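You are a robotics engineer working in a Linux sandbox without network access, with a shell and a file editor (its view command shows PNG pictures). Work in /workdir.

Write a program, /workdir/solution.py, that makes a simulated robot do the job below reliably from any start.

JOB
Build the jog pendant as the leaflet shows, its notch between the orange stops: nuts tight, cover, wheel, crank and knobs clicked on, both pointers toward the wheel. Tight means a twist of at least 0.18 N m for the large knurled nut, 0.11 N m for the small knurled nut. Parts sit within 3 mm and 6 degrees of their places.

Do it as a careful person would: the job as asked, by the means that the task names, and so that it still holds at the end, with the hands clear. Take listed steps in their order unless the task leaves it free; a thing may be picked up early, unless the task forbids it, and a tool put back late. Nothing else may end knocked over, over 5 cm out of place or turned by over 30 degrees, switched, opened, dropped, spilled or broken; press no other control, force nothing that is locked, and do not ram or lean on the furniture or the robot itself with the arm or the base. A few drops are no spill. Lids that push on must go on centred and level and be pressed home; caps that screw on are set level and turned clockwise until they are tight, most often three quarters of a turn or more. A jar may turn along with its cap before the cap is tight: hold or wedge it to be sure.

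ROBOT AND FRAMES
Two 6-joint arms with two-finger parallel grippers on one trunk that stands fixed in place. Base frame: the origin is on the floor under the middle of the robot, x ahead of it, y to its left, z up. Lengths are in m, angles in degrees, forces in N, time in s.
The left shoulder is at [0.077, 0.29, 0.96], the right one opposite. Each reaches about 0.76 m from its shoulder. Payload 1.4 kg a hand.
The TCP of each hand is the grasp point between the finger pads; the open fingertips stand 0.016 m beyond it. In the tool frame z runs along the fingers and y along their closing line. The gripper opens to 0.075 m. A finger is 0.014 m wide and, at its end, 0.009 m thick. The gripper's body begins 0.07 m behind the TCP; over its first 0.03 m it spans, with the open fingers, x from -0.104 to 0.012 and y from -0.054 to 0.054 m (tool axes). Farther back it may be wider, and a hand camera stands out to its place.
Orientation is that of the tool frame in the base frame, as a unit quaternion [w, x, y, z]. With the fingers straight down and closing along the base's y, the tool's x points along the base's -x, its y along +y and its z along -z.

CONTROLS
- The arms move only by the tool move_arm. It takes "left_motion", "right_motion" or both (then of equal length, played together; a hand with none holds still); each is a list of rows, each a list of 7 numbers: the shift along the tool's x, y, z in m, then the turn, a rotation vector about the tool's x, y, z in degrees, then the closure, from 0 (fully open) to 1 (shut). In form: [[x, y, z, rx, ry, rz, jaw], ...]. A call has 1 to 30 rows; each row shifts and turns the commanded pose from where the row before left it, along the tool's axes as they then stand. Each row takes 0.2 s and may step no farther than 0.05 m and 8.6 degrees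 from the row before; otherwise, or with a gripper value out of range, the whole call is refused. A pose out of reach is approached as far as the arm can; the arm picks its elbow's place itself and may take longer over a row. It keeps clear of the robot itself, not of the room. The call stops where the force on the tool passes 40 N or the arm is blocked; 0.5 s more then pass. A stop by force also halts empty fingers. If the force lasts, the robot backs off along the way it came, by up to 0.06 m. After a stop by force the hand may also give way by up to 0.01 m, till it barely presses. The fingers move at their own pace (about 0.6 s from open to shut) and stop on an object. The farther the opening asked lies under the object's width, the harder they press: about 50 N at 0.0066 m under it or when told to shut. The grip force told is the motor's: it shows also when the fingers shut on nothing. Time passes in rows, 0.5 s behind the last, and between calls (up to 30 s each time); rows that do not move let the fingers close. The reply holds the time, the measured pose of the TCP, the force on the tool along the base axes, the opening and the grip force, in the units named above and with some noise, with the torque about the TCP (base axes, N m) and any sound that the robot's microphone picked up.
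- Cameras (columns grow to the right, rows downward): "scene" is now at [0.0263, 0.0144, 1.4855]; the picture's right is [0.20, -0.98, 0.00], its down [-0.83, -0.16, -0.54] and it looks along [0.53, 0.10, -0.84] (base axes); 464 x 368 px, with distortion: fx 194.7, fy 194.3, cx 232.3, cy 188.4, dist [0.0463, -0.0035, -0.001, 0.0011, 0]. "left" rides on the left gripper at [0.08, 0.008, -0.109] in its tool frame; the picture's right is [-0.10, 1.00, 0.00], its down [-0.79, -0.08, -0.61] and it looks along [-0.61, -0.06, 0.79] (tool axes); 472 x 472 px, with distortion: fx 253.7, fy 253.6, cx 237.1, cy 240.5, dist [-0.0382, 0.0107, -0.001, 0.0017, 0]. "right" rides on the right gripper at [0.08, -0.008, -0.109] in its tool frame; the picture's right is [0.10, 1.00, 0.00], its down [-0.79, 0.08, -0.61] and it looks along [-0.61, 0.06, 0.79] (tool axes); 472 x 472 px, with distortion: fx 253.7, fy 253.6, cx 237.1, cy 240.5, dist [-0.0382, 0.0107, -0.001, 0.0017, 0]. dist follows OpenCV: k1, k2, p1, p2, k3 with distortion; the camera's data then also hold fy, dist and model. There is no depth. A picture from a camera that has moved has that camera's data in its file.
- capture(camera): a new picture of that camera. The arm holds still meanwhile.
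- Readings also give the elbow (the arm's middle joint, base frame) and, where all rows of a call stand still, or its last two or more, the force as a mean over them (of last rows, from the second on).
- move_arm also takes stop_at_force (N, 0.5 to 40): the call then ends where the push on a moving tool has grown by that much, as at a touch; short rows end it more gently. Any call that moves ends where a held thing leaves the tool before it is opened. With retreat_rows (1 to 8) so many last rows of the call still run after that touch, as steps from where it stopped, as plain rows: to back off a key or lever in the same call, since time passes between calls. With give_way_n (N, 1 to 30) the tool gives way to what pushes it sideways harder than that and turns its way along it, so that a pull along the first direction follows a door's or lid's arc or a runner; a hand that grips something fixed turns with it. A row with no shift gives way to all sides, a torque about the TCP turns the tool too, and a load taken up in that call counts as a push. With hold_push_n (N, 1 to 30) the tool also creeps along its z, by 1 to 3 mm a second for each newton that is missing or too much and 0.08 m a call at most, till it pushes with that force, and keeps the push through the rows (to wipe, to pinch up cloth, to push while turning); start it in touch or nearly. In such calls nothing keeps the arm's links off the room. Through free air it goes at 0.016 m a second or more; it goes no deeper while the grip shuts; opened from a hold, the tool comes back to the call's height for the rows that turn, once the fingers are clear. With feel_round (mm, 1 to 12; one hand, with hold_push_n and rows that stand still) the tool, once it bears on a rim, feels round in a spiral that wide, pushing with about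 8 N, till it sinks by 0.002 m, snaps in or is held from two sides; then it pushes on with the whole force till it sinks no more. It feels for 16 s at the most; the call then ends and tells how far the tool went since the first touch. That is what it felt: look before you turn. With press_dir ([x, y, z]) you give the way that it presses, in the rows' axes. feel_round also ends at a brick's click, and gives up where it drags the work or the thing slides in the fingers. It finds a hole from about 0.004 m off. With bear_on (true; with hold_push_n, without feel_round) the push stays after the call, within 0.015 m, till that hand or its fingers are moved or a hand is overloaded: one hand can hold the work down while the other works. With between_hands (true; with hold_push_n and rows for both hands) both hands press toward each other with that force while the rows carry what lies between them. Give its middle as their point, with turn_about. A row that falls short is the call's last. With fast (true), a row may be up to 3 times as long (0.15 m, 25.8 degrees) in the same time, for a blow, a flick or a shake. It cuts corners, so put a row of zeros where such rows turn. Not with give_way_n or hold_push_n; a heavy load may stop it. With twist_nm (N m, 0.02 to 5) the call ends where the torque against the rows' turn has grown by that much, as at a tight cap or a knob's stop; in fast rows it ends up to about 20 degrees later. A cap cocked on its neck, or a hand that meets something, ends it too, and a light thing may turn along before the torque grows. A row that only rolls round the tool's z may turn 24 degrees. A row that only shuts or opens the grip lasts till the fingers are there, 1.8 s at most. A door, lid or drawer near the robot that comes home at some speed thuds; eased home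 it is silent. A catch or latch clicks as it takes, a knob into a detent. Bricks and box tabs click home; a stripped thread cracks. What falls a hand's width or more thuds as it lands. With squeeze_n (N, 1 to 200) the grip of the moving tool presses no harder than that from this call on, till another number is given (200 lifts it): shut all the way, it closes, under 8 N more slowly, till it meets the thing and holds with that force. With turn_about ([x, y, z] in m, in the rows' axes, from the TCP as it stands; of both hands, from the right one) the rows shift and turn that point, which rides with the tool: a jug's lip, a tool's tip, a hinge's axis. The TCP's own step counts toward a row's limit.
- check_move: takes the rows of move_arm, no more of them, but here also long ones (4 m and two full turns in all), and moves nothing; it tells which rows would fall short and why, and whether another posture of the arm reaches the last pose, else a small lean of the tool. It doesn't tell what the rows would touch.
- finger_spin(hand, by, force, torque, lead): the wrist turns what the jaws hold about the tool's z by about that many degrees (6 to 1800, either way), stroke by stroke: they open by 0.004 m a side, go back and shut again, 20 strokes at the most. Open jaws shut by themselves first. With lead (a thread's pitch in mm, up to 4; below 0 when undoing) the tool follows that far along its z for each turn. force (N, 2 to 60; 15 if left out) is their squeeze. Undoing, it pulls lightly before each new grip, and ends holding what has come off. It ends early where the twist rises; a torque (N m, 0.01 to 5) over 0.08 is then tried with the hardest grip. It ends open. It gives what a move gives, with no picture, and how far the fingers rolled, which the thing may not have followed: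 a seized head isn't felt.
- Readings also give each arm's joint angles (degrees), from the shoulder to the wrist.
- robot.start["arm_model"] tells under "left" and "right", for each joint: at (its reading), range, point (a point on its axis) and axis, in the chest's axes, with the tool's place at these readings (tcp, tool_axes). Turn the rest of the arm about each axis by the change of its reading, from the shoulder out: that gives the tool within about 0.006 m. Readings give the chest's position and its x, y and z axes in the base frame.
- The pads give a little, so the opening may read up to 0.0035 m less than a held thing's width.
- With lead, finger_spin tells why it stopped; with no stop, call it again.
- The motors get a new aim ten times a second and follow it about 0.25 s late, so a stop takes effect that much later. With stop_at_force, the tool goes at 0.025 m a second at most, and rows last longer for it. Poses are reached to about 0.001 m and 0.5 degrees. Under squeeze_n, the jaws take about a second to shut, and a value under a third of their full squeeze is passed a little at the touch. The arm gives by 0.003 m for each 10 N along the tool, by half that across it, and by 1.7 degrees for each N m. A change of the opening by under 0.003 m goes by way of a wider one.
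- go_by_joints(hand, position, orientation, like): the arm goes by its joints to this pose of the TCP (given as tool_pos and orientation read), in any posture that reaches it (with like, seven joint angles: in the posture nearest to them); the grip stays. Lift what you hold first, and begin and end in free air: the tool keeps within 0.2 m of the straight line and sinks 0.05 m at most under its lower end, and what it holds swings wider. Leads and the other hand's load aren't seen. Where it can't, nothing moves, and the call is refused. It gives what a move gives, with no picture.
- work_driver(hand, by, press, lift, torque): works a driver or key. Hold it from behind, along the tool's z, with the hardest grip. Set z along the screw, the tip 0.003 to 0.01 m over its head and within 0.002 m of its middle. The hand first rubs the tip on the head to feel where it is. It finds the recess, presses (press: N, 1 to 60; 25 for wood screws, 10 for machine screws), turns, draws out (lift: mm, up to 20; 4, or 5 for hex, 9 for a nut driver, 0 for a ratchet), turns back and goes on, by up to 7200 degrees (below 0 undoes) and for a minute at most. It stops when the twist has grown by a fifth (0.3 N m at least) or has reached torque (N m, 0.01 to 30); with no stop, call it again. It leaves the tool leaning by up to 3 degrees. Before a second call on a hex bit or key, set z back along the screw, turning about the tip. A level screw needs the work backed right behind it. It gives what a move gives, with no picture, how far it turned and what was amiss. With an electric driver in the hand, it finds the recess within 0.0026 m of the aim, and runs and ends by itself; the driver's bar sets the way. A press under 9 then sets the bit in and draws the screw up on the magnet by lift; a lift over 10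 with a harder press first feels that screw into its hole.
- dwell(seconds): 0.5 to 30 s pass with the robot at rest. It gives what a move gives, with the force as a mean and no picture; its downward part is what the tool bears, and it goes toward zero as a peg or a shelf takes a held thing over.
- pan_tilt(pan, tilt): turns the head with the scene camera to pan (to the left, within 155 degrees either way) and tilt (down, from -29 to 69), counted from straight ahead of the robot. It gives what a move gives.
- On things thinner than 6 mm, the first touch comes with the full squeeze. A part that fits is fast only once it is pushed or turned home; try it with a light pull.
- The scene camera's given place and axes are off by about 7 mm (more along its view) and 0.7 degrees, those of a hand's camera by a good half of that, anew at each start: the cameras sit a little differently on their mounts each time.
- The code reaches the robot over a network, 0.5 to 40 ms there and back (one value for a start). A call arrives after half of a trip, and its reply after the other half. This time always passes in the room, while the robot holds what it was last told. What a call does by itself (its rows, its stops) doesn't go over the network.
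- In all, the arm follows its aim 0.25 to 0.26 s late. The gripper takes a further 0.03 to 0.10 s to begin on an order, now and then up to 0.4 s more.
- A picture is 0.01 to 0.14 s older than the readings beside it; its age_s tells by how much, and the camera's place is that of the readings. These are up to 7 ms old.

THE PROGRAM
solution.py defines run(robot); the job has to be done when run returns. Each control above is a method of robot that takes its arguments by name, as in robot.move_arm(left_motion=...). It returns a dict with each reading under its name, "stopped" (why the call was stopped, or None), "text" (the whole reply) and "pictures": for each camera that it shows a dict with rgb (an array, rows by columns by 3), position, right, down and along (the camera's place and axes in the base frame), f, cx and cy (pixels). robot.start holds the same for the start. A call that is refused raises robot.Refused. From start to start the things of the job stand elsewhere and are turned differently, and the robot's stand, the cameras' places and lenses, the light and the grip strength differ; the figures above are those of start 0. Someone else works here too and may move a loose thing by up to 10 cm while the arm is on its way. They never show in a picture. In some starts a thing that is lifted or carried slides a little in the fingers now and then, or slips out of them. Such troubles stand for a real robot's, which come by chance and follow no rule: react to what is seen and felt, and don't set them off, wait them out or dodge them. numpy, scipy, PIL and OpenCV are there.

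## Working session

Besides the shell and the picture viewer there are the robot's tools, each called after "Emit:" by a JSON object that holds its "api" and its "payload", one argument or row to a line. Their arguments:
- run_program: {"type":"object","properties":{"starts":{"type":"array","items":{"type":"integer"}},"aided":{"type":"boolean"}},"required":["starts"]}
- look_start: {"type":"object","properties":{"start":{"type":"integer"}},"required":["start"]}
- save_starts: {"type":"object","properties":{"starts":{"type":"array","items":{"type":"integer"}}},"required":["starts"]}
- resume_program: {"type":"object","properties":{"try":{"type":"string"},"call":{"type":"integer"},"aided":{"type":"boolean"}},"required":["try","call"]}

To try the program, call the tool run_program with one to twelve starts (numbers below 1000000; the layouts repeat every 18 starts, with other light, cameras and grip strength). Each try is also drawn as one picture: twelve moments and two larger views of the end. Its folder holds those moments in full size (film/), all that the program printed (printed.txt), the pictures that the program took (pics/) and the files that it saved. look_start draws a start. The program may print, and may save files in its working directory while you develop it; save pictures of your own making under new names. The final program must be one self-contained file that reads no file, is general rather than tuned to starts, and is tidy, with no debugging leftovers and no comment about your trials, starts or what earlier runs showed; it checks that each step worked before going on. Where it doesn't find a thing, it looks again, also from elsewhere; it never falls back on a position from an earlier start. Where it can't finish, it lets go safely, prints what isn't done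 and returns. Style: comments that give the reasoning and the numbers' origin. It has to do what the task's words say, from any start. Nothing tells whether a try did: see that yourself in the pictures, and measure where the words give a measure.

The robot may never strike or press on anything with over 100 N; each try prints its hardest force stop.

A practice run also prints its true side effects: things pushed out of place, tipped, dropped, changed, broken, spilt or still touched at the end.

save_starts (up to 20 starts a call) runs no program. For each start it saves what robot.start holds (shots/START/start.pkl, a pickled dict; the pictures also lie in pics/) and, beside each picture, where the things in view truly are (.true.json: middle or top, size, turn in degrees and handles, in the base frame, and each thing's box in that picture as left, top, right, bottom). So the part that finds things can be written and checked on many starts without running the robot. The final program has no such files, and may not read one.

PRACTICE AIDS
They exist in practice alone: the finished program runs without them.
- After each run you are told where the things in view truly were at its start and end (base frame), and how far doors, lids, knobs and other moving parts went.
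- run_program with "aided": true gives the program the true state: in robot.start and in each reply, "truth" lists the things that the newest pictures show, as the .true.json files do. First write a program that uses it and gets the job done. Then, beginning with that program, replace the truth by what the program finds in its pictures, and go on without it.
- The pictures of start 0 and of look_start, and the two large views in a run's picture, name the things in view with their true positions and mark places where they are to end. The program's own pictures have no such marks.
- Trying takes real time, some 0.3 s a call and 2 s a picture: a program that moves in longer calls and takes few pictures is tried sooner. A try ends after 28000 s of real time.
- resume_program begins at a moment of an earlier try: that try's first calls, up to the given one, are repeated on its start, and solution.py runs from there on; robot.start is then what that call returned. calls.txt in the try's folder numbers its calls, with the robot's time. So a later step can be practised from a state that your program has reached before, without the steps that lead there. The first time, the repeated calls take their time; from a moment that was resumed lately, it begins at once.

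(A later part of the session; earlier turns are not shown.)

```bash
cd /workdir; cat src/g_plan.py src/b_shape.py
```

```text
# ---------------------------------------------------------------------------
# Choosing the arm and the grasp that take a thing from where it is to where it should go.
# ---------------------------------------------------------------------------

@dataclasses.dataclass
class Errand:
    """An arm, its tool's pose in the thing's frame, the width gripped, the opening to come with, and the goal."""

    cost: float
    arm: Arm
    grasp: np.ndarray
    width: float
    opening: float
    rough: bool = False
    goal: np.ndarray = None


def lowest_tip(tool, opening=0.0):
    return apply(tool, [(x, side * (opening / 2 + 9), TIP) for x in (-7, 7) for side in (-1, 1)])[:, 2].min()


def grasps(thing, lean):
    """The grasps with this lean against the thing's own upright: (cost, tool pose in its frame, width)."""
    for tips, width, yaws, cost in thing.kind.grips:
        for yaw in yaws:
            grasp = hand_pose(vec(*tips) + 4 * Z, yaw, lean) @ pose(Z * (4 - TIP))      # about the pads' lower end
            if abs(lean) < 60:
                grasp = shifted(grasp, Z * max(0.0, tips[2] - lowest_tip(grasp)))
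            options, height = [(cost, grasp, width)], thing.kind.height
            slope = np.arcsin(np.clip((thing.T @ grasp)[2, 1], -1, 1))
            # A wide thing that leans on its side is taken by two opposite edges, with the hand more nearly upright.
            for roll in slope * vec(0, 0.5, 0.8) if width > 55 and 0.15 < abs(slope) < 1 else ():
                depth = (width * abs(np.sin(roll)) - height * np.cos(roll)) / 2 + 6
                rolled = pose((*tips[:2], height / 2), grasp[:3, :3] @ rot(X * np.degrees(roll))) @ pose(Z * (depth - TIP))
                options.append((cost + ROUGH + 4 * abs(roll), rolled, width * np.cos(roll) + height * abs(np.sin(roll))))
            # A rod that lies on its side may be taken askew: it turns into line as the fingers shut.
            for askew in (-25, 25) if thing.kind is CRANK and tilt_of(thing.T) > 45 else ():
                options.append((ROUGH, pose(tips, rot(thing.T[2, :3] * askew)) @ shifted(grasp, -vec(*tips)), width + 8))
            for price, tool, span in options:
                under = 0.3 - lowest_tip(thing.T @ tool, span + 8)
                if under < 3.5 and (thing.T @ tool)[2, 2] < -0.5:
                    yield price, shifted(tool, thing.T[2, :3] * max(0.0, under)), span


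def tipped(kind, grasp, width, roll=0):
    """How a thing is set down at the origin from this grasp, rolled over by that much toward -x or, if round, any way.

    It is left tipped as far as the hand needs, to fall the rest by itself.
    """
    closing = unit(grasp[:3, 1] * (1, 1, 0))
    R = swing(grasp[:3, 1], closing)
    lean = np.degrees(np.arctan2(*-(R @ grasp[:3, :3])[2, ::2]))
    final = np.clip(lean + roll * (closing[1] if kind.turn else -1), -30, 50)
    T = on_mat(kind, turned(kind, pose(), rotvec(rot(closing * (lean - final)) @ R)))
    return shifted(T, Z * max(0.0, 0.3 - apply(T @ grasp, finger_points(round(width + 8)))[:, 2].min()))


class Planner:
    """Weighs up hand poses for one thing. A cost of 1 is a slight drawback, 10 a real risk."""

    def __init__(self, bench, thing):
        self.bench, self.thing, self.known = bench, thing, {}

    def room_for(self, tool, width, gaps):
        """The opening that leaves the most room on both sides of the fingers, and that room."""
        def room(gap):
            points = apply(tool, hand_points(width + 2 * gap))
            return min(self.bench.clearance(points, self.thing), points[:len(UNDERSIDE), 2].min() + 6)
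        shut = room(0) + 1
        return max((min(gap, room(gap), shut), min(width + 2 * gap, FULL_OPENING)) for gap in gaps)

    def effort(self, arm, tool, width, gaps, rise):
        """The cost of working at this pose and of rising from it, with the best opening; None if it can't be."""
        key = (arm.side, width, gaps, *np.round(tool[:3] * (20, 20, 20, 1)).ravel())
            self.known[key] = None
            q = arm.solve(tool, margin=4.0) if abs(wrap(yaw_of(tool @ pose(yaw=180)) - arm.bearing(tool[:3, 3]))) < 135 else None
            if q is not None and arm.solve(shifted(tool, Z * rise), margin=1.0) is not None:
                room, opening = self.room_for(tool, width, gaps)
                overshoot = self.bench.overshoot(tool, opening)
                if room > 0 and overshoot < 10:
                    cost = (q[5] / 100) ** 4 + (q[5] / 150) ** 2 + ((q[4] - 90) / 35) ** 2 + (max(0, 56 - q[2]) / 8) ** 2
                    cost += (max(0, max(gaps) - room) / 2.5) ** 2 + (max(0, overshoot + 5) / 5) ** 2
                    self.known[key] = cost + self.bench.misgivings(arm, tool), opening

    def best(self, goals, rise, stiffness, rough=False, roll=0):
        """The cheapest errand to one of the (cost, pose) goals, cheapest first. Leaning by stiffness degrees costs 1.

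        A rough errand only has to leave the thing on the mat, rolled over by that much.
        """
        kind, best = self.thing.kind, None
        upright = tilt_of(self.thing.T) < 45
        leans = (-30, -20, 30, 40, 45, 50, 54, 58) if roll else [*range(-30, 51, 10), 35, 45]
        for lean in sorted(leans if upright else range(-130, 131, 10), key=abs):
            base, picks = (lean / stiffness) ** 2 if upright else abs(lean) / 30, []
            if best and base >= best.cost:
                break
            for arm, (extra, grasp, width) in itertools.product(self.bench.arms, grasps(self.thing, lean)):
                effort = (rough and not roll or extra < ROUGH) and self.effort(arm, self.thing.T @ grasp, width, (3, 4.5, 7), 40)
                if effort:
                    picks.append(Errand(base + extra + effort[0], arm, grasp, width, effort[1], extra >= ROUGH))
            for pick in sorted(picks, key=lambda pick: pick.cost)[:12]:
                tip = tipped(kind, pick.grasp, pick.width, roll) if rough and kind is not CRANK else pose()
                short = abs(tilt_of(tip) - roll)
                pick.cost += (short / (4 + kind.slack / 4)) ** 2
                for cost, goal in goals if short < kind.slack else ():
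                    if best and pick.cost + cost >= best.cost:
                        break
                    effort = self.effort(pick.arm, goal @ tip @ pick.grasp, pick.width, (2.5,), rise)
                    if effort and (not best or pick.cost + cost + effort[0] < best.cost):
                        best = dataclasses.replace(pick, cost=pick.cost + cost + effort[0], goal=goal @ tip)
        return best

    def onward(self, arm, goals):
        """The cheapest errand to one of the goals for the arm that already holds the thing."""
        grasp, width, errands = inv(arm.hold), arm.width, []
        for cost, goal in goals:
            goal = goal @ tipped(self.thing.kind, grasp, width)
            effort = self.effort(arm, goal @ grasp, width, (4,), 30)
            if effort:
                errands.append(Errand(cost + effort[0], arm, grasp, width, effort[1], goal=goal))
            if len(errands) > 20:
                break
        return min(errands, key=lambda errand: errand.cost, default=None)

    def free_places(self, fitter):
        """Places on the mat from which the arm called fitter can take the thing upright, as (cost, pose), best first."""
        kind, spots, goals = self.thing.kind, self.bench.mat, []
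        on_mat_map = cKDTree(spots)
        far = np.linalg.norm(spots - fitter.shoulder[:2], axis=1)
        costs = np.maximum(0, np.maximum(far - 490, 290 - far)) / 15 + np.linalg.norm(spots - self.thing.T[:2, 3], axis=1) / 200
        costs += np.maximum(0, np.abs(spots[:, 1]) - 280) / 40      # the hand is hemmed in at the bench's sides
        others = cKDTree(np.vstack([apply(other.T, other.kind.skin)[:, :2]
                                    for other in self.bench.things if other is not self.thing]))
        inside = np.array([self.bench.clearance(np.array([[*spot, z] for z in (2, 8)]), self.thing) < 1 for spot in spots])
        for yaw in range(0, 360, 15 if kind.radius > 50 else 30):
            corners = apply(pose(yaw=yaw), kind.shape.corners)
            outline = spots[:, None] + np.vstack([halo_of(corners, 0, 30)[:, :2] * share for share in (1, 0.5)])
            free = (others.query(outline)[0].min(axis=1) > (6 if kind.radius > 50 else 14)) & ~inside
            free &= (on_mat_map.query(outline)[0].max(axis=1) < 11) & (costs < 6)
            for k in sorted(np.flatnonzero(free), key=costs.__getitem__)[:12]:
                twist = max(0, abs(wrap(yaw - fitter.bearing(np.r_[spots[k], 0]))) - 95) / 5 + abs(wrap(yaw)) / 180
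                goals.append((costs[k] + twist * (kind.turn == 360 and not kind.roll), pose(np.r_[spots[k], 0], yaw=yaw)))
        return sorted(goals, key=lambda goal: goal[0])

    def aside(self, fitter):
        return self.best(self.free_places(fitter), 30, 20, rough=True)

    def cost_from(self, T, *task):
        """The cost of the best errand with the task's goals, rise and stiffness, were the thing at T."""
        start, self.thing.T = self.thing.T, T
        errand, self.thing.T = self.best(*task), start
        return errand.cost if errand else 40

    def detour(self, fitter, *task):
        """An errand that stands the thing on a free place from which the task is easy."""
        places, options = self.free_places(fitter), []
        while len(options) < 5 and all(onward > 6 for onward, _ in options):
            errand = self.best(places, 30, 20, rough=True)
            if errand is None:
                break
            options.append((self.cost_from(levelled(self.thing.kind, errand.goal), *task), errand))
            places = [(cost, T) for cost, T in places if np.linalg.norm(gap(T, errand.goal)) > 60]
        return min(options, key=lambda option: option[0] + option[1].cost, default=(0, None))[1]

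    def swivel(self, fitter, *task):
        """The like for a thing that is left standing or lying as it is, and only moved and turned."""
        centred, spots = shifted(levelled(self.thing.kind, self.thing.T), -self.thing.middle * (1, 1, 0)), []
        for _, place in self.free_places(fitter):
            if len(spots) < 4 and all(np.linalg.norm(place[:3, 3] - spot) > 50 for spot in spots):
                spots.append(place[:3, 3])
        places = [pose(spot, yaw=yaw) @ centred for spot in spots for yaw in range(0, 360, 30)]
        places = sorted(((self.cost_from(T, *task), T) for T in places), key=lambda place: place[0])
        return self.best([(cost, T) for cost, T in places if cost < 40], 30, 20, rough=True)

# ---------------------------------------------------------------------------
# Shapes: the edges a camera can see of a thing, and the solids that hide them.
# ---------------------------------------------------------------------------

class Shape:
    STEP = 2.0   # spacing of the points along an edge, 3 to 4 px at the fingertips

    def __init__(self):
        self.points, self.tangents = np.zeros((0, 3)), np.zeros((0, 3))
        self.rounds = []                 # cones, whose outline depends on the view
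        self.planes, self.firsts = np.zeros((0, 4)), []
        self.hulls, self.corners = [], np.zeros((0, 3))
        self.paints = []
        self.round = False               # whether it looks the same at any turn about z

    def _add(self, points, tangents):
        self.points = np.vstack([self.points, points])
        self.tangents = np.vstack([self.tangents, tangents])

    def line(self, a, b):
        a, b = vec(*a), vec(*b)
        n = max(1, int(np.linalg.norm(b - a) / self.STEP - 0.37))
        along = np.linspace(0, 1, n + 2)[1:-1, None]
        self._add(a + along * (b - a), np.tile(unit(b - a), (n, 1)))

    def loop(self, corners):
        for a, b in zip(corners, list(corners[1:]) + [corners[0]]):
            self.line(a, b)

    def rect(self, x0, x1, y0, y1, z):
        self.loop([(x0, y0, z), (x1, y0, z), (x1, y1, z), (x0, y1, z)])

    @staticmethod
    def _around(axis, n):
        u = unit(cross(axis, Y))
        angles = np.linspace(0, 2 * np.pi, n, endpoint=False)[:, None]
        return np.cos(angles) * u + np.sin(angles) * cross(axis, u)

    def circle(self, centre, radius, axis=Z):
        out = self._around(axis, max(12, int(2 * np.pi * radius / self.STEP)))
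        self._add(centre + radius * out, cross(axis, out))

    def solid(self, corners):
        """A convex body that hides what lies behind it."""
        corners = np.asarray(corners, float)
        planes = ConvexHull(corners).equations
        planes = planes[np.unique(planes.round(5), axis=0, return_index=True)[1]]
        self.firsts.append(len(self.planes))
        self.planes = np.vstack([self.planes, planes])
        self.hulls.append(corners)
        self.corners = np.vstack([self.corners, corners])
        self.low, self.high = self.corners.min(axis=0), self.corners.max(axis=0)

    def prism(self, near, far):
        self.solid(list(near) + list(far))
        self.loop(near)
        self.loop(far)
        for a, b in zip(near, far):
            self.line(a, b)

    def box(self, x0, x1, y0, y1, z0, z1, edges=True):
        low, high = ([(x0, y0, z), (x1, y0, z), (x1, y1, z), (x0, y1, z)] for z in (z0, z1))
        if edges:
            self.prism(low, high)
        else:
            self.solid(low + high)

    def cone(self, start, length, r0, r1=None, axis=Z, rims=(True, True)):
        start, r1 = vec(*start), r0 if r1 is None else r1
        ends = ((start, r0), (start + length * axis, r1))
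        self.solid(np.vstack([c + r * self._around(axis, 16) for c, r in ends]))
        self.rounds.append((start, length, r0, r1, axis))
        for (centre, radius), wanted in zip(ends, rims):
            if wanted:
                self.circle(centre, radius, axis)

    def tube(self, start, length, inner, outer):
        start = vec(*start)
        self.rounds.append((start, length, outer, outer, Z))
        for z, radius in itertools.product((0, length), (inner, outer)):
            self.circle(start + Z * z, radius)
        for angle in range(0, 360, 60):     # a little is left out, so that no edge hides itself
            self.solid([start + rot(Z * (angle + a)) @ (r, 0, z) for z in (0, length)
                        for a, r in [(-1, 1.17 * inner), (61, 1.17 * inner)] + [(a, outer) for a in (-1, 20, 40, 61)]])

    def paint(self, colour, xs, ys, zs):
        """A group of spots on the surface (all combinations) that should show this colour."""
        self.paints.append((colour, grid(xs, ys, zs)))

    def paint_round(self, colour, *circles, centre=(0, 0), count=12):
        """A group of spots on level circles, each given as (radius, height)."""
        self.paints.append((colour, np.vstack([vec(*centre, z) + r * self._around(Z, count) for r, z in circles])))

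    def moved(self, T):
        """The same shape in the pose T."""
        s = Shape()
        s._add(apply(T, self.points), self.tangents @ T[:3, :3].T)
        s.rounds = [(apply(T, start), *sizes, T[:3, :3] @ axis) for start, *sizes, axis in self.rounds]
        s.paints = [(colour, apply(T, spots)) for colour, spots in self.paints]
        for corners in self.hulls:
            s.solid(apply(T, corners))
        return s

    def edges_from(self, eye):
        """Edge points and their directions, with the cones' outlines as seen from eye."""
        points, tangents = [self.points], [self.tangents]
        for start, length, r0, r1, axis in self.rounds:
            height = (eye - start) @ axis
            out = eye - start - height * axis
            cos = (r0 + (r1 - r0) * height / length) / (np.linalg.norm(out) + 1e-9)
            if abs(cos) < 0.95:
                n = max(2, int(length / self.STEP * 1.4))
                along = np.linspace(0, 1, n + 2)[1:-1, None]
                out = unit(out)
                beside = np.sqrt(1 - cos ** 2) * cross(axis, out)
                for e in (cos * out + beside, cos * out - beside):
                    a, b = start + r0 * e, start + length * axis + r1 * e
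                    points.append(a + along * (b - a))
                    tangents.append(np.tile(unit(b - a), (n, 1)))
        return np.vstack(points), np.vstack(tangents)

    def hides(self, points, eye, grow=-0.08):
        """Which points are hidden from eye (all in this shape's frame) by its solids."""
        if not self.firsts or not len(points):
            return np.zeros(len(points), bool)
        if (np.minimum(points.min(axis=0), eye) > self.high + 1).any() or \
                (np.maximum(points.max(axis=0), eye) < self.low - 1).any():
            return np.zeros(len(points), bool)
        at_point = points @ self.planes[:, :3].T + self.planes[:, 3] - grow
        slope = self.planes[:, :3] @ eye + self.planes[:, 3] - grow - at_point
        crossing = -at_point / np.where(np.abs(slope) < 1e-9, 1e-9, slope)
        enter = np.maximum.reduceat(np.where(slope <= -1e-9, crossing, 0), self.firsts, axis=1)
        leave = np.minimum.reduceat(np.where(slope > -1e-9, crossing, 1), self.firsts, axis=1)
        return (np.maximum(enter, 0) < np.minimum(leave, 1)).any(axis=1)

    def distance(self, points):
        """Roughly how far the points (in this shape's frame) lie outside its solids; negative inside."""
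        heights = points @ self.planes[:, :3].T + self.planes[:, 3]
        return np.maximum.reduceat(heights, self.firsts, axis=1).min(axis=1)
```

```bash
cd /workdir; cat src/df_find.py
```

```text
# ---------------------------------------------------------------------------
# Finding things by colour and outline.
# ---------------------------------------------------------------------------

def slide(layers, which, uv, shifts):
    """The mean (0 to 1) of layers[which] at the pixels uv, for each of the pixel shifts."""
    at = np.round(uv[:, None] + shifts).astype(int)
    return layers[which[:, None], at[..., 1].clip(0, layers.shape[1] - 1),
                  at[..., 0].clip(0, layers.shape[2] - 1)].mean(axis=0) / 255


def colour_scores(view, own, bodies=(), shifts=np.zeros((1, 2))):
    """How well the paints of the (shape, pose) pairs agree with the picture: each group has to."""
    groups = [(colour, apply(T, spots)) for shape, T in own for colour, spots in shape.paints]
    if not groups:
        return np.ones(len(shifts))
    spots, logs = np.vstack([spots for _, spots in groups]), []
    uv, seen = view.pixels(spots), view.sees(spots, bodies, own)
    group = np.repeat(np.arange(len(groups)), [len(spots) for _, spots in groups])
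    for k in np.unique(group[seen]):
        mine = uv[seen & (group == k)]
        logs.append(np.log(0.1 + 0.9 * slide(view.colour(groups[k][0])[None], np.zeros(len(mine), int), mine, shifts)))
    return np.exp(np.mean(logs, axis=0)) if logs else np.full(len(shifts), 0.6)


def best_matches(views, members, poses, reach, bodies=(), gripper=True, axes=np.eye(3)):
    """The poses, each slid along the first two axes by up to reach mm to where it matches best; best first."""
    pixel = np.linalg.norm(poses[0][:3, 3] - views[0].eye) / views[0].f[0]
    count = int(np.clip(reach / pixel / 1.3, 2, 20))
    moves = np.mgrid[-count:count + 1, -count:count + 1].reshape(2, -1).T * reach / count @ axes[:3, :2].T
    matches = []
    for T in poses:
        own, total = [(s, T @ M) for s, M in members], np.zeros(len(moves))
        for view in views:
            points, uv, normals = view.edges(own, bodies, gripper)
            if len(uv) >= 10:
                every, middle = len(uv) // 130 + 1, points.mean(axis=0)
                directions = np.round(np.arctan2(normals[:, 1], normals[:, 0]) / (np.pi / 8)).astype(int) % 8
                shifts = view.pixels(middle + moves) - view.pixels(middle)
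                scores = slide(view.edge_maps, directions[::every], uv[::every], shifts)
                scores = scores * np.sqrt(colour_scores(view, own, bodies, shifts)) * len(uv) / (len(uv) + 4)
                if view is not views[0]:
                    scores = cv2.dilate(scores.reshape(2 * count + 1, -1), np.ones((3, 3))).ravel()
                total += scores
        matches.append((total.max(), shifted(T, moves[total.argmax()])))
    return [T for _, T in sorted(matches, key=lambda m: -m[0])]


def sunk(points, bodies, mat=True):
    """How deep the points lie in the bodies or in the mat; negative if clear of them."""
    return -min([points[:, 2].min() if mat else 99] + [shape.distance(apply(inv(T), points)).min() for shape, T in bodies])


def locate(views, shape, poses, prior, reach, bodies=(), tries=3, mean=None, search=4.0, riders=(), skin=None):
    """The best fit of a shape, and the riders fixed to it, near one of the poses; with its quality (0 to about 0.7)."""
    best, members = Fit(poses[0]), [(shape, pose()), *riders]
    for T in best_matches(views, members, poses, reach, bodies)[:tries]:
        fit = fit_edges(views, members, T, prior, bodies, search, mean)
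        if fit.count:
            own = [(s, fit.T @ M) for s, M in members]
            colours = np.mean([colour_scores(view, own, bodies)[0] for view in views])
            fit.quality = fit.support * np.sqrt(colours) - 0.01 * fit.slip
            if skin is not None:
                fit.quality -= 0.03 * max(0.0, sunk(apply(fit.T, skin), bodies) - 2.5)
        if fit.quality > best.quality:
            best = fit
    return best


def find_cradle(view):
    """The cradle's fit, found by its four orange stops, whose spread in the picture tells the distance."""
    orange, best = (view.colour("orange") * view.clear > 180).astype(np.uint8), Fit(pose())
    count, clusters = cv2.connectedComponents(cv2.dilate(orange, np.ones((35, 35))))
    for k in range(1, count):
        uv = np.argwhere((clusters == k) & (orange > 0))[:, ::-1]
        if len(uv) < 60:
            continue
        rays = view.rays(uv)
        rays /= np.maximum(-rays[:, 2:], 0.1)
        spreads, axes = np.linalg.eigh(np.cov(rays[:, :2].T))
        yaw = np.degrees(np.arctan2(axes[1, 0], axes[0, 0]))
        # The stops' middle lies 71 mm from the cradle's and 20 mm up; they spread by 30 mm across.
        poses = [pose(view.eye + rays.mean(axis=0) * 30 * scale / np.sqrt(spreads[1]), yaw=yaw + flip + turn)
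                 @ pose((71, 0, -20))
                 for flip in (0, 180) for turn in (-6, -3, 0, 3, 6) for scale in (0.9, 0.95, 1, 1.05, 1.1)]
        fit = locate([view], CRADLE.shape, poses, spread(20, 20, 20, 5, 5, 5), 12, tries=5, search=10)
        best = max(best, fit, key=lambda fit: fit.quality)
    return best


class Plan:
    """The colours of several views, laid out as seen from above on level planes."""

    CELL = 2.5

    def __init__(self, views, low, high):
        self.views, self.layers = views, {}
        self.grid = np.stack(np.meshgrid(*[np.arange(a, b, self.CELL) for a, b in zip(low, high)], indexing="ij"), -1)
        self.region = np.ones(self.grid.shape[:2], bool)      # where proposals are made

    def mat_region(self):
        """The cells of the mat, with the things on it filled in: a rectangle, less what hides its far side."""
        def disc(radius):
            return cv2.getStructuringElement(cv2.MORPH_ELLIPSE, (2 * int(radius / self.CELL) + 1,) * 2)
        mat = cv2.morphologyEx(np.uint8(self.layer("mat", 0) > 0.6), cv2.MORPH_OPEN, disc(5))
        patches = cv2.connectedComponents(mat, connectivity=4)[1]
        mat = np.uint8(patches == 1 + np.bincount(patches.ravel(), minlength=2)[1:].argmax())
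        mat = cv2.morphologyEx(np.pad(mat, 30), cv2.MORPH_CLOSE, disc(60))[30:-30, 30:-30] > 0
        rows, columns = mat.sum(axis=1), mat.sum(axis=0)
        mat &= (rows > 0.3 * rows.max())[:, None] & (columns > 0.3 * columns.max())
        return np.maximum.accumulate(mat[::-1])[::-1] & np.maximum.accumulate(mat.any(axis=1))[:, None]

    def layer(self, colour, z):
        z = 3 * round(z / 3)
        if (colour, z) not in self.layers:
            points = np.dstack([self.grid, np.full(self.grid.shape[:2], z)])
            totals, weights = {name: 2e-4 for name in (["mat"] if colour == "mat" else COLOURS)}, 1e-3
            for view in self.views:
                uv, ray = np.float32(view.pixels(points)), points - view.eye
                weight = cv2.remap(view.clear, uv, None, cv2.INTER_NEAREST) * (ray @ view.cam[:3, 2] > 20)
                # Near views from straight above count most: less is hidden in them.
                weight = np.float32(weight * (ray[..., 2] / np.square(ray).sum(axis=2) * 300) ** 4)
                weights = weights + weight
                for name in totals:
                    totals[name] = totals[name] + weight / 255 * cv2.remap(view.colour(name), uv, None, cv2.INTER_LINEAR)
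            self.layers.update({(name, z): total / weights for name, total in totals.items()})
        return self.layers[colour, z]

    def mean_over(self, colour, spots):
        """For each cell, the mean match of the colour at the spots, counted from that cell."""
        total = np.zeros(self.grid.shape[:2], np.float32)
        for x, y, z in spots:
            move = np.float32([[1, 0, -round(y / self.CELL)], [0, 1, -round(x / self.CELL)]])
            total += cv2.warpAffine(self.layer(colour, z), move, total.shape[::-1], flags=cv2.INTER_NEAREST)
        return total / len(spots)

    def proposals(self, kind, stance, count):
        """Up to count poses where the colours suggest such a thing in that stance."""
        best, which, poses = np.zeros(self.grid.shape[:2]), np.zeros(self.grid.shape[:2], int), []
        for yaw in np.arange(0, max(kind.turn, 1) if tilt_of(stance) < 1 else 360, 7.5 if kind.radius > 50 else 22.5):
            T = pose(yaw=yaw) @ stance
            groups = [self.mean_over(colour, apply(T, spots)) for colour, spots in kind.shape.paints[:1 if kind.roll else None]]
            colour, spots = kind.shape.paints[0]
            halo = halo_of(apply(T, kind.shape.corners), apply(T, spots)[:, 2].mean())
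            score = np.prod(np.array(groups) + 0.05, axis=0) ** (1 / len(groups))
            score *= 1 - 0.8 * self.mean_over(colour, halo)
            which[score > best] = len(poses)
            best = np.maximum(best, score)
            poses.append(T)
        found, best = [], best * self.region
        top = best.max()
        while len(found) < count and best.max() > max(0.25, 0.5 * top):
            cell = np.unravel_index(best.argmax(), best.shape)
            found.append(shifted(poses[which[cell]], np.r_[self.grid[cell], 0]))
            best[np.linalg.norm(self.grid - self.grid[cell], axis=2) < min(kind.radius, 25) + 3] = 0
        return found


def halo_of(corners, z, count=20):
    """Points at height z that run 5 mm outside the outline of the corners as seen from above."""
    outline = corners[ConvexHull(corners[:, :2]).vertices, :2]
    outline = np.vstack([outline, outline[:1]])
    run = np.r_[0, np.cumsum(np.linalg.norm(np.diff(outline, axis=0), axis=1))]
    at = (np.arange(count) + 0.5) / count * run[-1]
    here, ahead = (np.column_stack([np.interp(at + d, run, c) for c in outline.T]) for d in (0, 0.1))
    return np.c_[here + 5 * unit(ahead - here)[:, ::-1] * (1, -1), np.full(count, z)]


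class Thing:
    """A thing on the bench: its pose, and how well the pictures showed it."""

    def __init__(self, kind, T, quality=0.0):
        self.kind, self.T, self.quality = kind, T, quality
        self.fixed = False      # part of the assembly

    @property
    def body(self):
        return self.kind.shape, self.T

    @property
    def middle(self):
        return apply(self.T, self.kind.middle)

    @property
    def corners(self):
        return apply(self.T, self.kind.shape.corners)

    def clashes(self, other):
        """Whether the two would have to be inside each other."""
        for a, b in ((self, other), (other, self)):
            points = np.vstack([a.middle] + [apply(a.T, spots) for _, spots in a.kind.shape.paints])
            planes = b.kind.envelope
            depth = -(apply(inv(b.T), points) @ planes[:, :3].T + planes[:, 3]).max(axis=1)
            if depth[0] > 0.5 or (depth > -1).mean() > 0.4:
                return True
        return False


FLAT = spread(5, 5, 1.2, 0.4, 0.4, 6)       # a thing that stands on the mat
PROPPED = spread(5, 5, 5, 8, 8, 6)          # a thing that lies on another


def on_mat(kind, T):
    return shifted(T, -Z * apply(T, kind.shape.corners)[:, 2].min())


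def levelled(kind, T):
    """The nearest pose in which the thing lies on the mat without a prop."""
    up = min(kind.stances, key=lambda stance: abs(tilt_of(stance) - tilt_of(T)))[2, :3]
    return on_mat(kind, pose(T[:3, 3], swing(T[:3, :3] @ up, Z) @ T[:3, :3]))


def lies_flat(kind, T):
    off = gap(levelled(kind, T), T)
    return abs(off[2]) < 3.5 and np.linalg.norm(off[3:]) < 3


def turned(kind, T, axis_angle):
    """T turned about the thing's middle."""
    middle = apply(T, kind.middle)
    return pose(middle, rot(axis_angle)) @ shifted(T, -middle)


def leaning(kind, T, most):
    """The pose leant every way by up to the most, in steps that move the thing's rim by 6 to 10 mm."""
    steps = np.clip(600 / np.ptp(kind.shape.corners, axis=0)[1::-1] * 2, 7, 12)
    leans = grid(*[np.arange(-min(4, most // step), min(4, most // step) + 1) * step for step in steps], [0])
    return [turned(kind, T, rot(Z * yaw_of(T)) @ lean) for lean in leans if 0 < np.linalg.norm(lean) <= most]


def examine(views, kind, guess, bodies=(), reach=12.0, thorough=False):
    """The Thing of this kind that the views show near the guess: on the mat, or else propped up.

    A thorough look tries more poses, and takes the bodies for all that the thing could be propped on.
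    """
    def best_of(poses, prior, tries=3, search=4):
        skin = kind.skin if kind.may_lean or thorough else None
        fit = locate(views, kind.shape, poses, prior, reach, bodies, tries, search=search, skin=skin)
        if 0.15 < fit.quality < 0.45 and any(view.slack(guess[:3, 3]) > 1 for view in views[1:]):       # they may disagree
            alone = locate(views[:1], kind.shape, poses if prior is FLAT else [fit.T], prior, reach, bodies, skin=skin)
            alone.quality -= 0.07
            fit = max(fit, alone, key=lambda fit: fit.quality)
        if prior is PROPPED:
            skin = apply(fit.T, kind.skin)
            afloat = (tilt_of(fit.T) > 5 or skin[:, 2].min() > 3) and sunk(skin, bodies, mat=False) < -4
            # A large thing may hide its prop, and the ring often does.
            fit.quality -= 0.015 + thorough * afloat * (0 if kind is RING else 0.04 if kind.radius > 25 else 0.15)
        return fit

    def turns_of(T):
        if kind.turn == 0 and tilt_of(T) < 45:
            return [T]
        yaws = np.arange(0, kind.turn if tilt_of(T) < 45 else 360, 180 if kind.radius > 50 else 15)
        return [turned(kind, T, Z * (yaw + d)) for yaw in yaws for d in ((-4, 0, 4) if kind.radius > 50 else (0,))]

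    def best():
        return max([flat] + propped, key=lambda fit: fit.quality)

    flat, propped = best_of(turns_of(levelled(kind, guess)), FLAT), []
    if not lies_flat(kind, guess):
        propped.append(best_of([guess] if kind.may_lean or thorough else turns_of(guess), PROPPED))
    if best().quality > 0.15 and (kind.may_lean or thorough and best().quality < 0.5) and tilt_of(flat.T) < 45:
        base = best().T if best().quality > 0.3 else guess
        level = pose(base[:3, 3], yaw=yaw_of(base))
        leant = [T for flip in range(0, 181 if kind.radius > 50 and thorough else 1, 180)
                 for T in leaning(kind, level @ pose(yaw=flip), 50 if thorough else 36)]
        propped.append(best_of([shifted(on_mat(kind, level), Z * z) for z in (8, 13, 17)], PROPPED))
        propped.append(best_of([on_mat(kind, T) for T in leant] + leant * int(level[2, 3] > 10), PROPPED, 5, search=6))
    # What seems to lie a little inside its support is nearer to the camera than it looks.
    fit = best()
    nearer = unit(views[0].eye - fit.T[:3, 3]) * np.clip(sunk(apply(fit.T, kind.skin), bodies), 0, 3) * (fit is not flat)
    return Thing(kind, shifted(fit.T, nearer), fit.quality)


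def mat_round(views, thing, bodies):
    """The share of the thing's outline beside which the mat shows."""
    halo, shows = halo_of(thing.corners, 0), []
    for view in views:
        seen = view.sees(halo, bodies, [thing.body])
        shows += list(sample(view.colour("mat"), view.pixels(halo)[None])[0, seen] / 255)
    return (np.sum(shows) + 1) / (len(shows) + 2)


def best_views(views, kind, T, bodies, count, least=0.45):
    """The views that show most of the thing, and at least that share of it: near ones, from different sides."""
    spots = apply(T, np.vstack([spots for _, spots in kind.shape.paints] + [kind.shape.points[::7]]))
    rays = np.array([view.eye - T[:3, 3] for view in views])
    shares, distances = np.array([view.sees(spots, bodies).mean() for view in views]), np.linalg.norm(rays, axis=1)
    worth = shares ** 3 / distances * (shares >= least) * (distances < 400)
    worth[worth < worth.max() / 3], chosen = 0, []
    while len(chosen) < count and worth.any():
        chosen.append(worth.argmax())
        worth *= np.minimum(1, np.linalg.norm(unit(rays) - unit(rays[chosen[-1]]), axis=1) / 0.4)
    return [views[k] for k in chosen]


def identify(plan, wanted, known, floors=(0,)):
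    """The things of the wanted kinds (a kind is listed once for each) that the plan's views show at these heights."""
    found, wanted, candidates, bodies = [], list(wanted), [], [thing.body for thing in known]

    def judge(kind, T, thorough=False):
        views = best_views(plan.views, kind, T, bodies, 2)
        thing = examine(views, kind, T, bodies, thorough=thorough) if views else Thing(kind, T)
        # A real thing has some mat round it, unlike its drawing on the leaflet or a patch of a larger thing.
        thing.quality *= min(1.0, 0.6 + mat_round(views, thing, bodies) + 0.4 * thorough * (thing.middle[2] > 25))
        thing.quality -= 0.07 * bool(kind.roll)     # the toppled kinds have fewer colours to tell them by
        return thing

    # At first all parts stand upright; what is sought later may have fallen.
    for kind in [kind for part in dict.fromkeys(wanted) for kind in [part] + part.falls * (len(known) > 1)]:
        guesses = [T for floor, stance in itertools.product(floors, kind.stances)
                   for T in plan.proposals(kind, shifted(stance, Z * floor), wanted.count(kind.part) + 3)]
        judged = [judge(kind, T) for T in guesses if len(floors) > 1 or not any(map(Thing(kind, T).clashes, known))]
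        judged.sort(key=lambda thing: -thing.quality)
        if len(floors) > 1 and kind.grips:      # it is a stray, which may lie anyhow
            judged = [judge(kind, thing.T, True) for thing in judged[:3] if thing.quality > 0.15]
        candidates += judged
    for thing in sorted(candidates, key=lambda thing: -thing.quality):
        dbg("  candidate", thing.kind.name, thing.quality, thing.middle, quiet=True)
        if thing.quality > 0.36 and thing.kind.part in wanted and not any(map(thing.clashes, known + found)):
            wanted.remove(thing.kind.part)
            found.append(thing)
    return found


def pointer_turn(view, T):
    """The turn that lays a blurred white triangle best on the knob's pointer, whose edges are too short to fit."""
    rim = view.pixels(apply(T, [rot(Z * angle) @ (7.2, 0, 15.8) for angle in range(0, 360, 15)]))
    top = cv2.fillConvexPoly(np.zeros(view.image.shape[:2], np.uint8), np.int32(rim.round()), 1) > 0
    uv, (red, _, blue) = np.argwhere(top)[:, ::-1], view.image[top].T
    whiteness = red / (blue + 1)

    def misfit(move):
        corners = view.pixels(apply(T @ pose((*move[:2], 0), yaw=move[2]), POINTER))
        inward = unit(np.roll(corners, -1, axis=0) - corners)[:, ::-1] * (-1, 1)
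        inside = ndtr(((uv[:, None] - corners) * inward).sum(axis=2) / 1.1)      # the lens blurs by 1.1 px
        triangle = np.maximum(inside[:, 0] + inside[:, 1] - 1, 0) * inside[:, 2]
        terms = np.c_[triangle, np.ones(len(uv)), uv - uv.mean(axis=0)]
        weights = np.linalg.lstsq(terms, whiteness, rcond=None)[0]
        return terms @ (np.maximum(weights[0], 0), *weights[1:]) - whiteness

    start = min((vec(0, 0, yaw) for yaw in range(-180, 180, 15)), key=lambda move: misfit(move).var())
    fit = least_squares(misfit, start, x_scale=(1, 1, 10), max_nfev=20)
    return fit.x[2] if fit.fun.var() < 0.35 * whiteness.var() else None


def eyelet_turn(view, T):
    """The turn that lays the wheel's eyelet best on the brass in the picture."""
    turns, (_, spots) = np.arange(-25, 25.1, 0.5), WHEEL.shape.paints[-1]
    uv = view.pixels(np.array([apply(T @ pose(yaw=turn), spots) for turn in turns]))
    brass = np.float32(view.tone[..., 2])
    warmth = sample(brass, uv).mean(axis=1)
    weights = np.maximum(0, warmth - (0.7 * warmth.max() + 0.3 * warmth.min()))
    return weights @ turns / weights.sum() if warmth.max() > 0.25 else None


def trued(views, thing, bodies):
    """The pose of a wheel or knob turned to agree with its mark, which the fit of its whole outline hardly heeds."""
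    if thing.kind not in (WHEEL, KNOB):
        return thing.T
    mark, turn_of = (POINTER, pointer_turn) if thing.kind is KNOB else (WHEEL.shape.paints[-1][1], eyelet_turn)
    turns = []
    for view in views:
        fit = fit_edges([view], [(thing.kind.shape, pose())], thing.T, spread(2, 2, 2, 0.5, 0.5, 0.5), bodies)
        steep = angle_between(view.eye - thing.middle, thing.T[:3, 2]) < 52
        if fit.support > 0.35 and steep and view.sees(apply(fit.T, mark), bodies).all():
            turns.append(turn_of(view, fit.T))
    turns = [turn for turn in turns if turn is not None]
    dbg("trued", thing.kind.name, vec(*turns), quiet=True)
    return thing.T @ pose(yaw=np.mean(turns) if turns else 0)
```

```bash
cd /workdir; cat src/e_arm.py
```

```text
# ---------------------------------------------------------------------------
# The arms.
# ---------------------------------------------------------------------------

DOWN = np.diag([-1.0, 1.0, -1.0])     # fingers straight down, closing along the base's y
FULL_OPENING = 75.0
TIP = 17.3      # the fingertips touch 1.3 mm beyond the 16 mm of their outline


class Trouble(Exception):
    """A step cannot be done the way it was tried."""


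class Bump(Trouble):
    """The arm met something in what was taken for free air."""


def hand_pose(p, yaw=0.0, lean=0.0):
    """A tool pose with the fingers down, turned by yaw, their tips leaning away from the camera."""
    return pose(p, rot(Z * yaw) @ rot(-Y * lean) @ DOWN)


def finger_shape(side):
    """One finger (inner face at y = 0) in the tool's frame, with the edges of its outline."""
    def mirrored(*points):
        return [(x, side * y, z) for x, y, z in points]
    s = Shape()
    inner = mirrored((5.4, 0.1, 16), (-5.4, 0.1, 16), (-16.95, 0, 3), (-42.3, 1.7, -25))
    outer = mirrored((5.4, 0.1, 16), (5.4, 2.85, 16), (5.7, 7.55, -11.3), (5.85, 21.5, -45))
    for chain in (inner, outer):
        for a, b in zip(chain, chain[1:]):
            s.line(a, b)
    s.solid(inner[:3] + outer[1:3] + mirrored((-5.4, 2.85, 16), (5.7, 0, -11.3), (-30, 0.5, -11.3), (-30, 7.5, -11.3)))
    s.solid(mirrored(*[(x, y, z) for z, back, thick in ((-11.3, -30, 7.55), (-70, -83, 32))
                       for x in (5.9, back) for y in (0.5, thick)]))
    return s


FINGERS = {side: finger_shape(side) for side in (-1, 1)}
PALM = Shape()
PALM.box(-104, 13, -75, 75, -140, -58, edges=False)


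def fingers_at(opening):
    return [(FINGERS[side], pose(Y * side * opening / 2)) for side in FINGERS]


@functools.lru_cache(maxsize=None)
def finger_points(opening):
    """Points on the fingers, close together near the tips."""
    points = []
    # To the touch a finger is bulkier than it looks: a stack of blocks, each given by its end, back and thickness.
    for end, back, thick in ((TIP, -7, 9), (5, -34, 11), (-11, -62, 20), (-40, -90, 30)):
        xs, ys = (np.linspace(a, b, int((b - a) / (5.5 - end / 7) + 1.5)) for a, b in ((back, 7), (0, thick)))
        for (x, y), side in itertools.product(itertools.product(xs, ys), (-1, 1)):
            rim = x in xs[[0, -1]] and y in ys[[0, -1]]
            points += [(x, side * (opening / 2 + y), end - up) for up in ((0, 4, 8) if rim else (0,))]
    return np.array(points)


WRIST = vec(-45, 0, -166)     # where the last two joints' axes meet, by the arm's model
BODY = np.vstack([grid(np.linspace(-104, 12, 11), np.linspace(-54, 54, 10), [-70]),
                  grid((-104, -60), (-65, 0, 65), (-100, -130))])
# What has to stay off the walls besides the fingers: the gripper's body, the camera and the wrist.
BULK = np.vstack([BODY, grid((35, 60, 80, 100), (-35, 0, 35), (-100, -135)),
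                  [WRIST + (x, y, z) for x, y in ((60, 0), (-60, 0), (0, 60), (0, -60)) for z in (0, -75)]])
# What may meet things on the bench besides the fingers. The camera's housing is not told, so it is taken large.
UNDERSIDE = np.vstack([BODY, grid(np.linspace(20, 108, 9), np.linspace(-40, 40, 8), [-93]),
                       grid([108], np.linspace(-40, 40, 8), (-105, -117, -129, -141))])


def hand_points(opening):
    return np.vstack([UNDERSIDE, finger_points(round(opening))])


class Link:
    """The robot, with its newest readings."""

    def __init__(self, robot):
        self.robot, self.state = robot, dict(robot.start)
        self.snaps = self.pops = 0      # how often a part was heard to click on, and to spring off

    def call(self, name, **arguments):
        try:
            reply = getattr(self.robot, name)(**arguments)
        except self.robot.Refused as refusal:
            raise Trouble(f"{name} was refused: {refusal}") from None
        self.state.update(reply)
        heard = str(reply.get("heard"))
        self.snaps, self.pops = self.snaps + heard.count("snap"), self.pops + heard.count("pop")
        return reply


def told_camera(picture):
    return pose(1000 * vec(*picture["position"]),
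                Rotation.from_matrix(np.array([picture[k] for k in ("right", "down", "along")]).T).as_matrix())


class Arm:
    """One arm, commanded in true poses of the cradle's frame.

    The readings are off by several degrees, which is modelled as an offset for each joint and a shift
    of the arm's foot. Both are fitted to pictures that show the cradle.
    """

    JOINTS = [0, 1, 3, 4, 5, 6]       # the third of the seven readings is a dummy
    # The first joint and the foot also take up the error in the first guess of the cradle's pose.
    ERROR_SPREAD = vec(5, 1, 1, 4, 4, 5, 40, 40, 30)
    PLAY = vec(0.15, 0.1, 0.12, 0.3, 0.3, 0.3, 0.5, 0.5, 0.5)     # what no such model explains

    def __init__(self, link, side):
        self.link, self.side = link, side
        model, chest = link.state["arm_model"][side], 1000 * vec(*link.state["chest position"])
        self.zero, self.range = (np.array(model[k], float)[self.JOINTS] for k in ("at", "range"))
        self.pivots = 1000 * np.array(model["point"])[self.JOINTS] + chest
        self.axes = unit(np.array(model["axis"], float)[self.JOINTS])
        self.home = pose(1000 * vec(*model["tcp"]) + chest,
                         Rotation.from_matrix(np.array(model["tool_axes"]).T).as_matrix())
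        self.mount = inv(self.home) @ told_camera(link.state["pictures"][side])
        self.base = pose()            # the robot's frame in the cradle's
        self.drift = pose()           # what the newest picture adds to the model, good near where it was taken
        self.errors, self.doubt, self.sightings = np.zeros(9), np.diag(self.ERROR_SPREAD ** 2), []
        self.command = self.joints()  # the joint angles of the pose last asked for, from which rows count
        self.span = FULL_OPENING      # the opening last asked for
        self.held, self.hold = None, None     # the thing in the fingers, and its pose in the tool's frame
        self.width = None             # the width it was gripped at; None once it has slipped out
        self.bend = 25.0              # the least bend of the elbow

    def read(self, name):
        return self.link.state[f"{self.side}_{name}"]

    def joints(self):
        return np.array(self.read("joint angles"), float)[self.JOINTS]

    def opening(self):
        return 1000 * self.read("opening")

    @property
    def shoulder(self):
        return apply(self.base, self.pivots[0] + self.errors[6:])

    def bearing(self, point):
        """The yaw of the line from the shoulder to the point."""
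        return np.degrees(np.arctan2(*(point - self.shoulder)[1::-1]))

    def chain(self, q):
        """The tool's pose at these joint angles, with the joints' axes and pivots, in the robot's frame."""
        T, axes, pivots = np.eye(4), [], []
        for axis, pivot, angle in zip(self.axes, self.pivots, q - self.zero):
            axes.append(T[:3, :3] @ axis)
            pivots.append(T[:3, :3] @ pivot + T[:3, 3])
            R = rot(axis * angle)
            T = T @ pose(pivot - R @ pivot, R)
        return T @ self.home, np.array(axes), np.array(pivots)

    def model(self, q):
        """The modelled tool pose, and how each error would move what rides with it at the cradle's origin."""
        T, axes, pivots = self.chain(q + self.errors[:6])
        foot = self.base @ pose(self.errors[6:])
        axes, pivots = axes @ foot[:3, :3].T, apply(foot, pivots)
        return foot @ T, np.block([[np.radians(cross(pivots, axes)).T, foot[:3, :3]], [axes.T, np.zeros((3, 3))]])

    def tool(self):
        return self.drift @ self.model(self.joints())[0]

    def solve(self, T, margin=3.0, leeway=0.0, bend=0.0):
        """The joint readings that put the tool truly at T (but for leeway in its roll), or None if out of reach."""
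        low, high = self.range[:, 0] + margin, self.range[:, 1] - margin
        # A nearly straight elbow sags and answers badly; one bent by 150 degrees brings the hand against the body.
        low[2], high[2] = max(bend, self.bend + 2 * margin), 143 - margin
        goal, weights = inv(self.drift @ self.base @ pose(self.errors[6:])) @ T, vec(1, 1, 1, 5, 5, 5)
        out = goal[:3, 3] - 150 * goal[:3, 2] - self.pivots[0]
        q, last = vec(self.axes[0, 2] * np.degrees(np.arctan2(out[1], out[0])), 45, 70, 50, 90, 0), np.inf
        for k in range(30):
            now, axes, pivots = self.chain(q + self.errors[:6])
            miss = gap(goal, now) * weights
            size = np.linalg.norm(miss)
            if size < 0.02:
                roll = wrap(q[5])
                q[5] = np.clip(roll, low[5], high[5])
                return q if abs(roll - q[5]) <= leeway else None
            if k > 8 and size > 0.9 * last:
                break
            J = np.vstack([np.radians(cross(axes, now[:3, 3] - pivots)).T, axes.T]) * weights[:, None]
            step, last = np.linalg.solve(J.T @ J + 0.01 * np.eye(6), J.T @ miss), size
            q = q + step * min(1.0, 45 / np.abs(step).max())
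            q[:5] = np.clip(q[:5], low[:5], high[:5])
        return None

    def uncertainty(self):
        """The covariance of the pose in which the cradle will appear to the camera."""
        J = self.model(self.joints())[1]
        return J @ (self.doubt + np.diag((2 * self.PLAY) ** 2)) @ J.T

    def learn(self, cradle, information):
        """Refit the errors with one more sighting: the cradle's pose in the tool's frame."""
        self.sightings.append((self.joints(), cradle, np.linalg.inv(information / 4 + spread(*[50] * 6))))
        for _ in range(3):
            H = np.diag(1 / self.ERROR_SPREAD ** 2)
            g = -H @ self.errors
            for q, seen, covariance in self.sightings:
                T, J = self.model(q)
                miss, W = gap(pose(), T @ seen), np.linalg.inv(covariance + J * self.PLAY ** 2 @ J.T)
                if len(self.sightings) > 4:
                    W /= 1 + miss @ W @ miss / 30
                H, g = H + J.T @ W @ J, g + J.T @ W @ miss
            self.errors = self.errors + np.linalg.solve(H, g)
        self.doubt = np.linalg.inv(H)

    def view(self):
        picture = self.link.call("capture", camera=self.side)["pictures"][self.side]
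        parts = fingers_at(self.opening()) + [(PALM, pose())]
        return View(picture, self.tool() @ self.mount, [(shape, inv(self.mount) @ T) for shape, T in parts])

    def measure_mount(self):
        """Correct the camera's place on the gripper, which is told to only 4 mm, by the fingers' outlines."""
        information = spread(6, 6, 6, 0.25, 0.25, 0.25)
        for span in (FULL_OPENING, 45, 20):
            self.jaws(span)
            view, tool, fingers = self.view(), self.tool(), fingers_at(span)
            nearer = unit(view.eye - tool[:3, 3])
            starts = best_matches([view], fingers, [shifted(tool, nearer * d) for d in range(-18, 19, 3)], 14,
                                  gripper=False, axes=view.cam)
            fit = max((fit_edges([view], fingers, T, information, reach=6, mean=tool, gripper=False) for T in starts[:4]),
                      key=lambda fit: fit.support)
            if fit.support > 0.5:
                self.mount, information = inv(fit.T) @ view.cam, information + fit.information / 4
            dbg("mount", self.side, self.mount[:3, 3], fit.support, quiet=True)
        self.jaws(FULL_OPENING)

    def row(self, step=None):
        step = pose() if step is None else step
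        return [float(v) for v in (*step[:3, 3] / 1000, *rotvec(step[:3, :3]), 1 - self.span / FULL_OPENING)]

    def send(self, rows, **options):
        """Play the rows; returns why the arm stopped early, or None."""
        for k in range(0, len(rows), 30):
            reply = self.link.call("move_arm", **{f"{self.side}_motion": rows[k:k + 30]}, **options)
            if reply["stopped"]:
                self.command = self.joints()
                self.width = None if "left the tool" in reply["stopped"] else self.width
                if "force" in reply["stopped"] and self.command[2] < 42:
                    # The straighter the arm, the more its joints' friction passes for a force on the tool.
                    self.bend = np.clip(self.command[2] + 3, self.bend, 38)
                return reply["stopped"]
            if "out of reach" in reply["text"]:
                self.settle()
                return "out of reach"
            if "leant on" in reply["text"] and not options:
                return "it leant on something"
        return None

    def settle(self):
        """Command the pose that is read, so that it is known again what the rows count from."""
        with contextlib.suppress(Trouble):      # if that is refused, the last command stands
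            joints = self.joints()
            self.link.call("go_by_joints", hand=self.side, position=list(self.read("tool_pos")),
                           orientation=list(self.read("orientation")), like=list(self.read("joint angles")))
            self.command = joints

    def rows_between(self, start, target, pace):
        """Rows from one set of joint angles to another: straight, turning the way the joints allow, easing in and out."""
        turns = [self.chain(start + t * (target - start))[0] for t in np.linspace(0, 1, 7)]
        a, b = turns[0][:3, 3], turns[-1][:3, 3]
        turn = 6 * max(np.linalg.norm(gap(u, v)[3:]) for u, v in zip(turns, turns[1:]))
        count = int(max(np.linalg.norm(b - a) / pace, turn / min(8.0, pace / 2.5)) - 0.2) + 1
        speeds = np.ones(count) if pace < 4 else np.r_[0.3, 0.7, np.ones(count - 1), 0.6, 0.3, 0.1]
        path = []
        for t in np.r_[0, np.cumsum(speeds) / speeds.sum()]:
            T, p = self.chain(start + t * (target - start))[0], a + t * (b - a)
            # The fingers stand 45 mm off the wrist's axis, so a turn on the spot can take the wrist out of reach.
            straight, by_joints = ((point - self.pivots[0]) * (1, 1, 0) for point in (p, T[:3, 3]))
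            excess = max(0.0, np.linalg.norm(straight) - np.linalg.norm(by_joints)) * (turn > 10)
            path.append(pose(p - excess * unit(straight), T[:3, :3]))
        return [self.row(inv(u) @ v) for u, v in zip(path, path[1:])]

    def within_reach(self, goal, most=120, bend=0.0):
        """The pose, drawn toward the middle of the arm's reach as far as needed, with its joint angles."""
        inward = (self.shoulder - goal[:3, 3]) * (1, 1, 0)
        inward = unit(inward) * np.sign(np.linalg.norm(inward) - 350)
        for pull in np.arange(0, np.sqrt(most), 0.7) ** 2:
            q = self.solve(shifted(goal, inward * pull), 0.5, 8, bend)
            if q is not None:
                return shifted(goal, inward * pull), q
        raise Trouble(f"the {self.side} arm cannot reach {np.round(goal[:3, 3])}")

    def aimed(self):
        """Where the tool would come to rest in free air under the present command."""
        return self.drift @ self.model(self.command)[0]

    def follow(self, poses, pace, **options):
        """Play rows through the true poses."""
        rows = []
        for goal in poses:
            target = self.within_reach(goal, 12)[1]
            rows += self.rows_between(self.command, target, pace)
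            self.command = target
        stopped = self.send(rows, **options)
        if stopped:
            raise (Trouble if "left the tool" in stopped else Bump)(f"the {self.side} arm was stopped: {stopped}")

    def trace(self, poses, **options):
        """Rows through the true poses without easing; returns why the arm stopped early, or None."""
        rows = []
        for goal in poses:
            target = self.within_reach(goal, 12)[1]
            a, b = self.chain(self.command)[0], self.chain(target)[0]
            step = gap(b, a)
            count = int(np.linalg.norm(step[3:]) / (25 if options.get("fast") else 8.55)) + 1
            path = [nudged(a, step * k / count) for k in range(count + 1)]
            rows += [self.row(inv(u) @ v) for u, v in zip(path, path[1:])]
            self.command = target
        return self.send(rows, **options)

    def move(self, goal, pace=35.0):
        """Move through free air. Friction leaves the arm a millimetre or two off; more than that is mended."""
        for _ in range(3):
            self.follow([goal], pace)
            off = np.linalg.norm(gap(self.tool(), self.aimed())[:3])
            self.command = self.command + (0.3 if off < 6 else 1.0) * (self.joints() - self.command)
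            if off < 6:
                return

    def creep(self, *steps, about=None, pace=2.5):
        """Shift (and turn) the command slowly, step by step: only then does the arm keep to within a millimetre of it."""
        poses, about = [self.aimed()], pose() if about is None else about
        for step in steps:
            poses.append(nudged(poses[-1] @ about, np.r_[step, np.zeros(6 - len(step))]) @ inv(about))
        self.follow(poses[1:], pace)

    def push(self):
        """The force with which the hand bears down, good to 1.5 N."""
        return self.read("contact_force")[2]

    def twist(self):
        """The torque with which the wrist turns clockwise; friction alone accounts for up to 0.1 N m."""
        return self.read("wrist_torque")[2]

    def grips(self):
        return self.span == 0 and self.width is not None and self.opening() > self.width / 2 - 1.5

    def jaws(self, span, **options):
        self.span = float(np.clip(span, 0, FULL_OPENING))
        return self.send([self.row()], **options)
```

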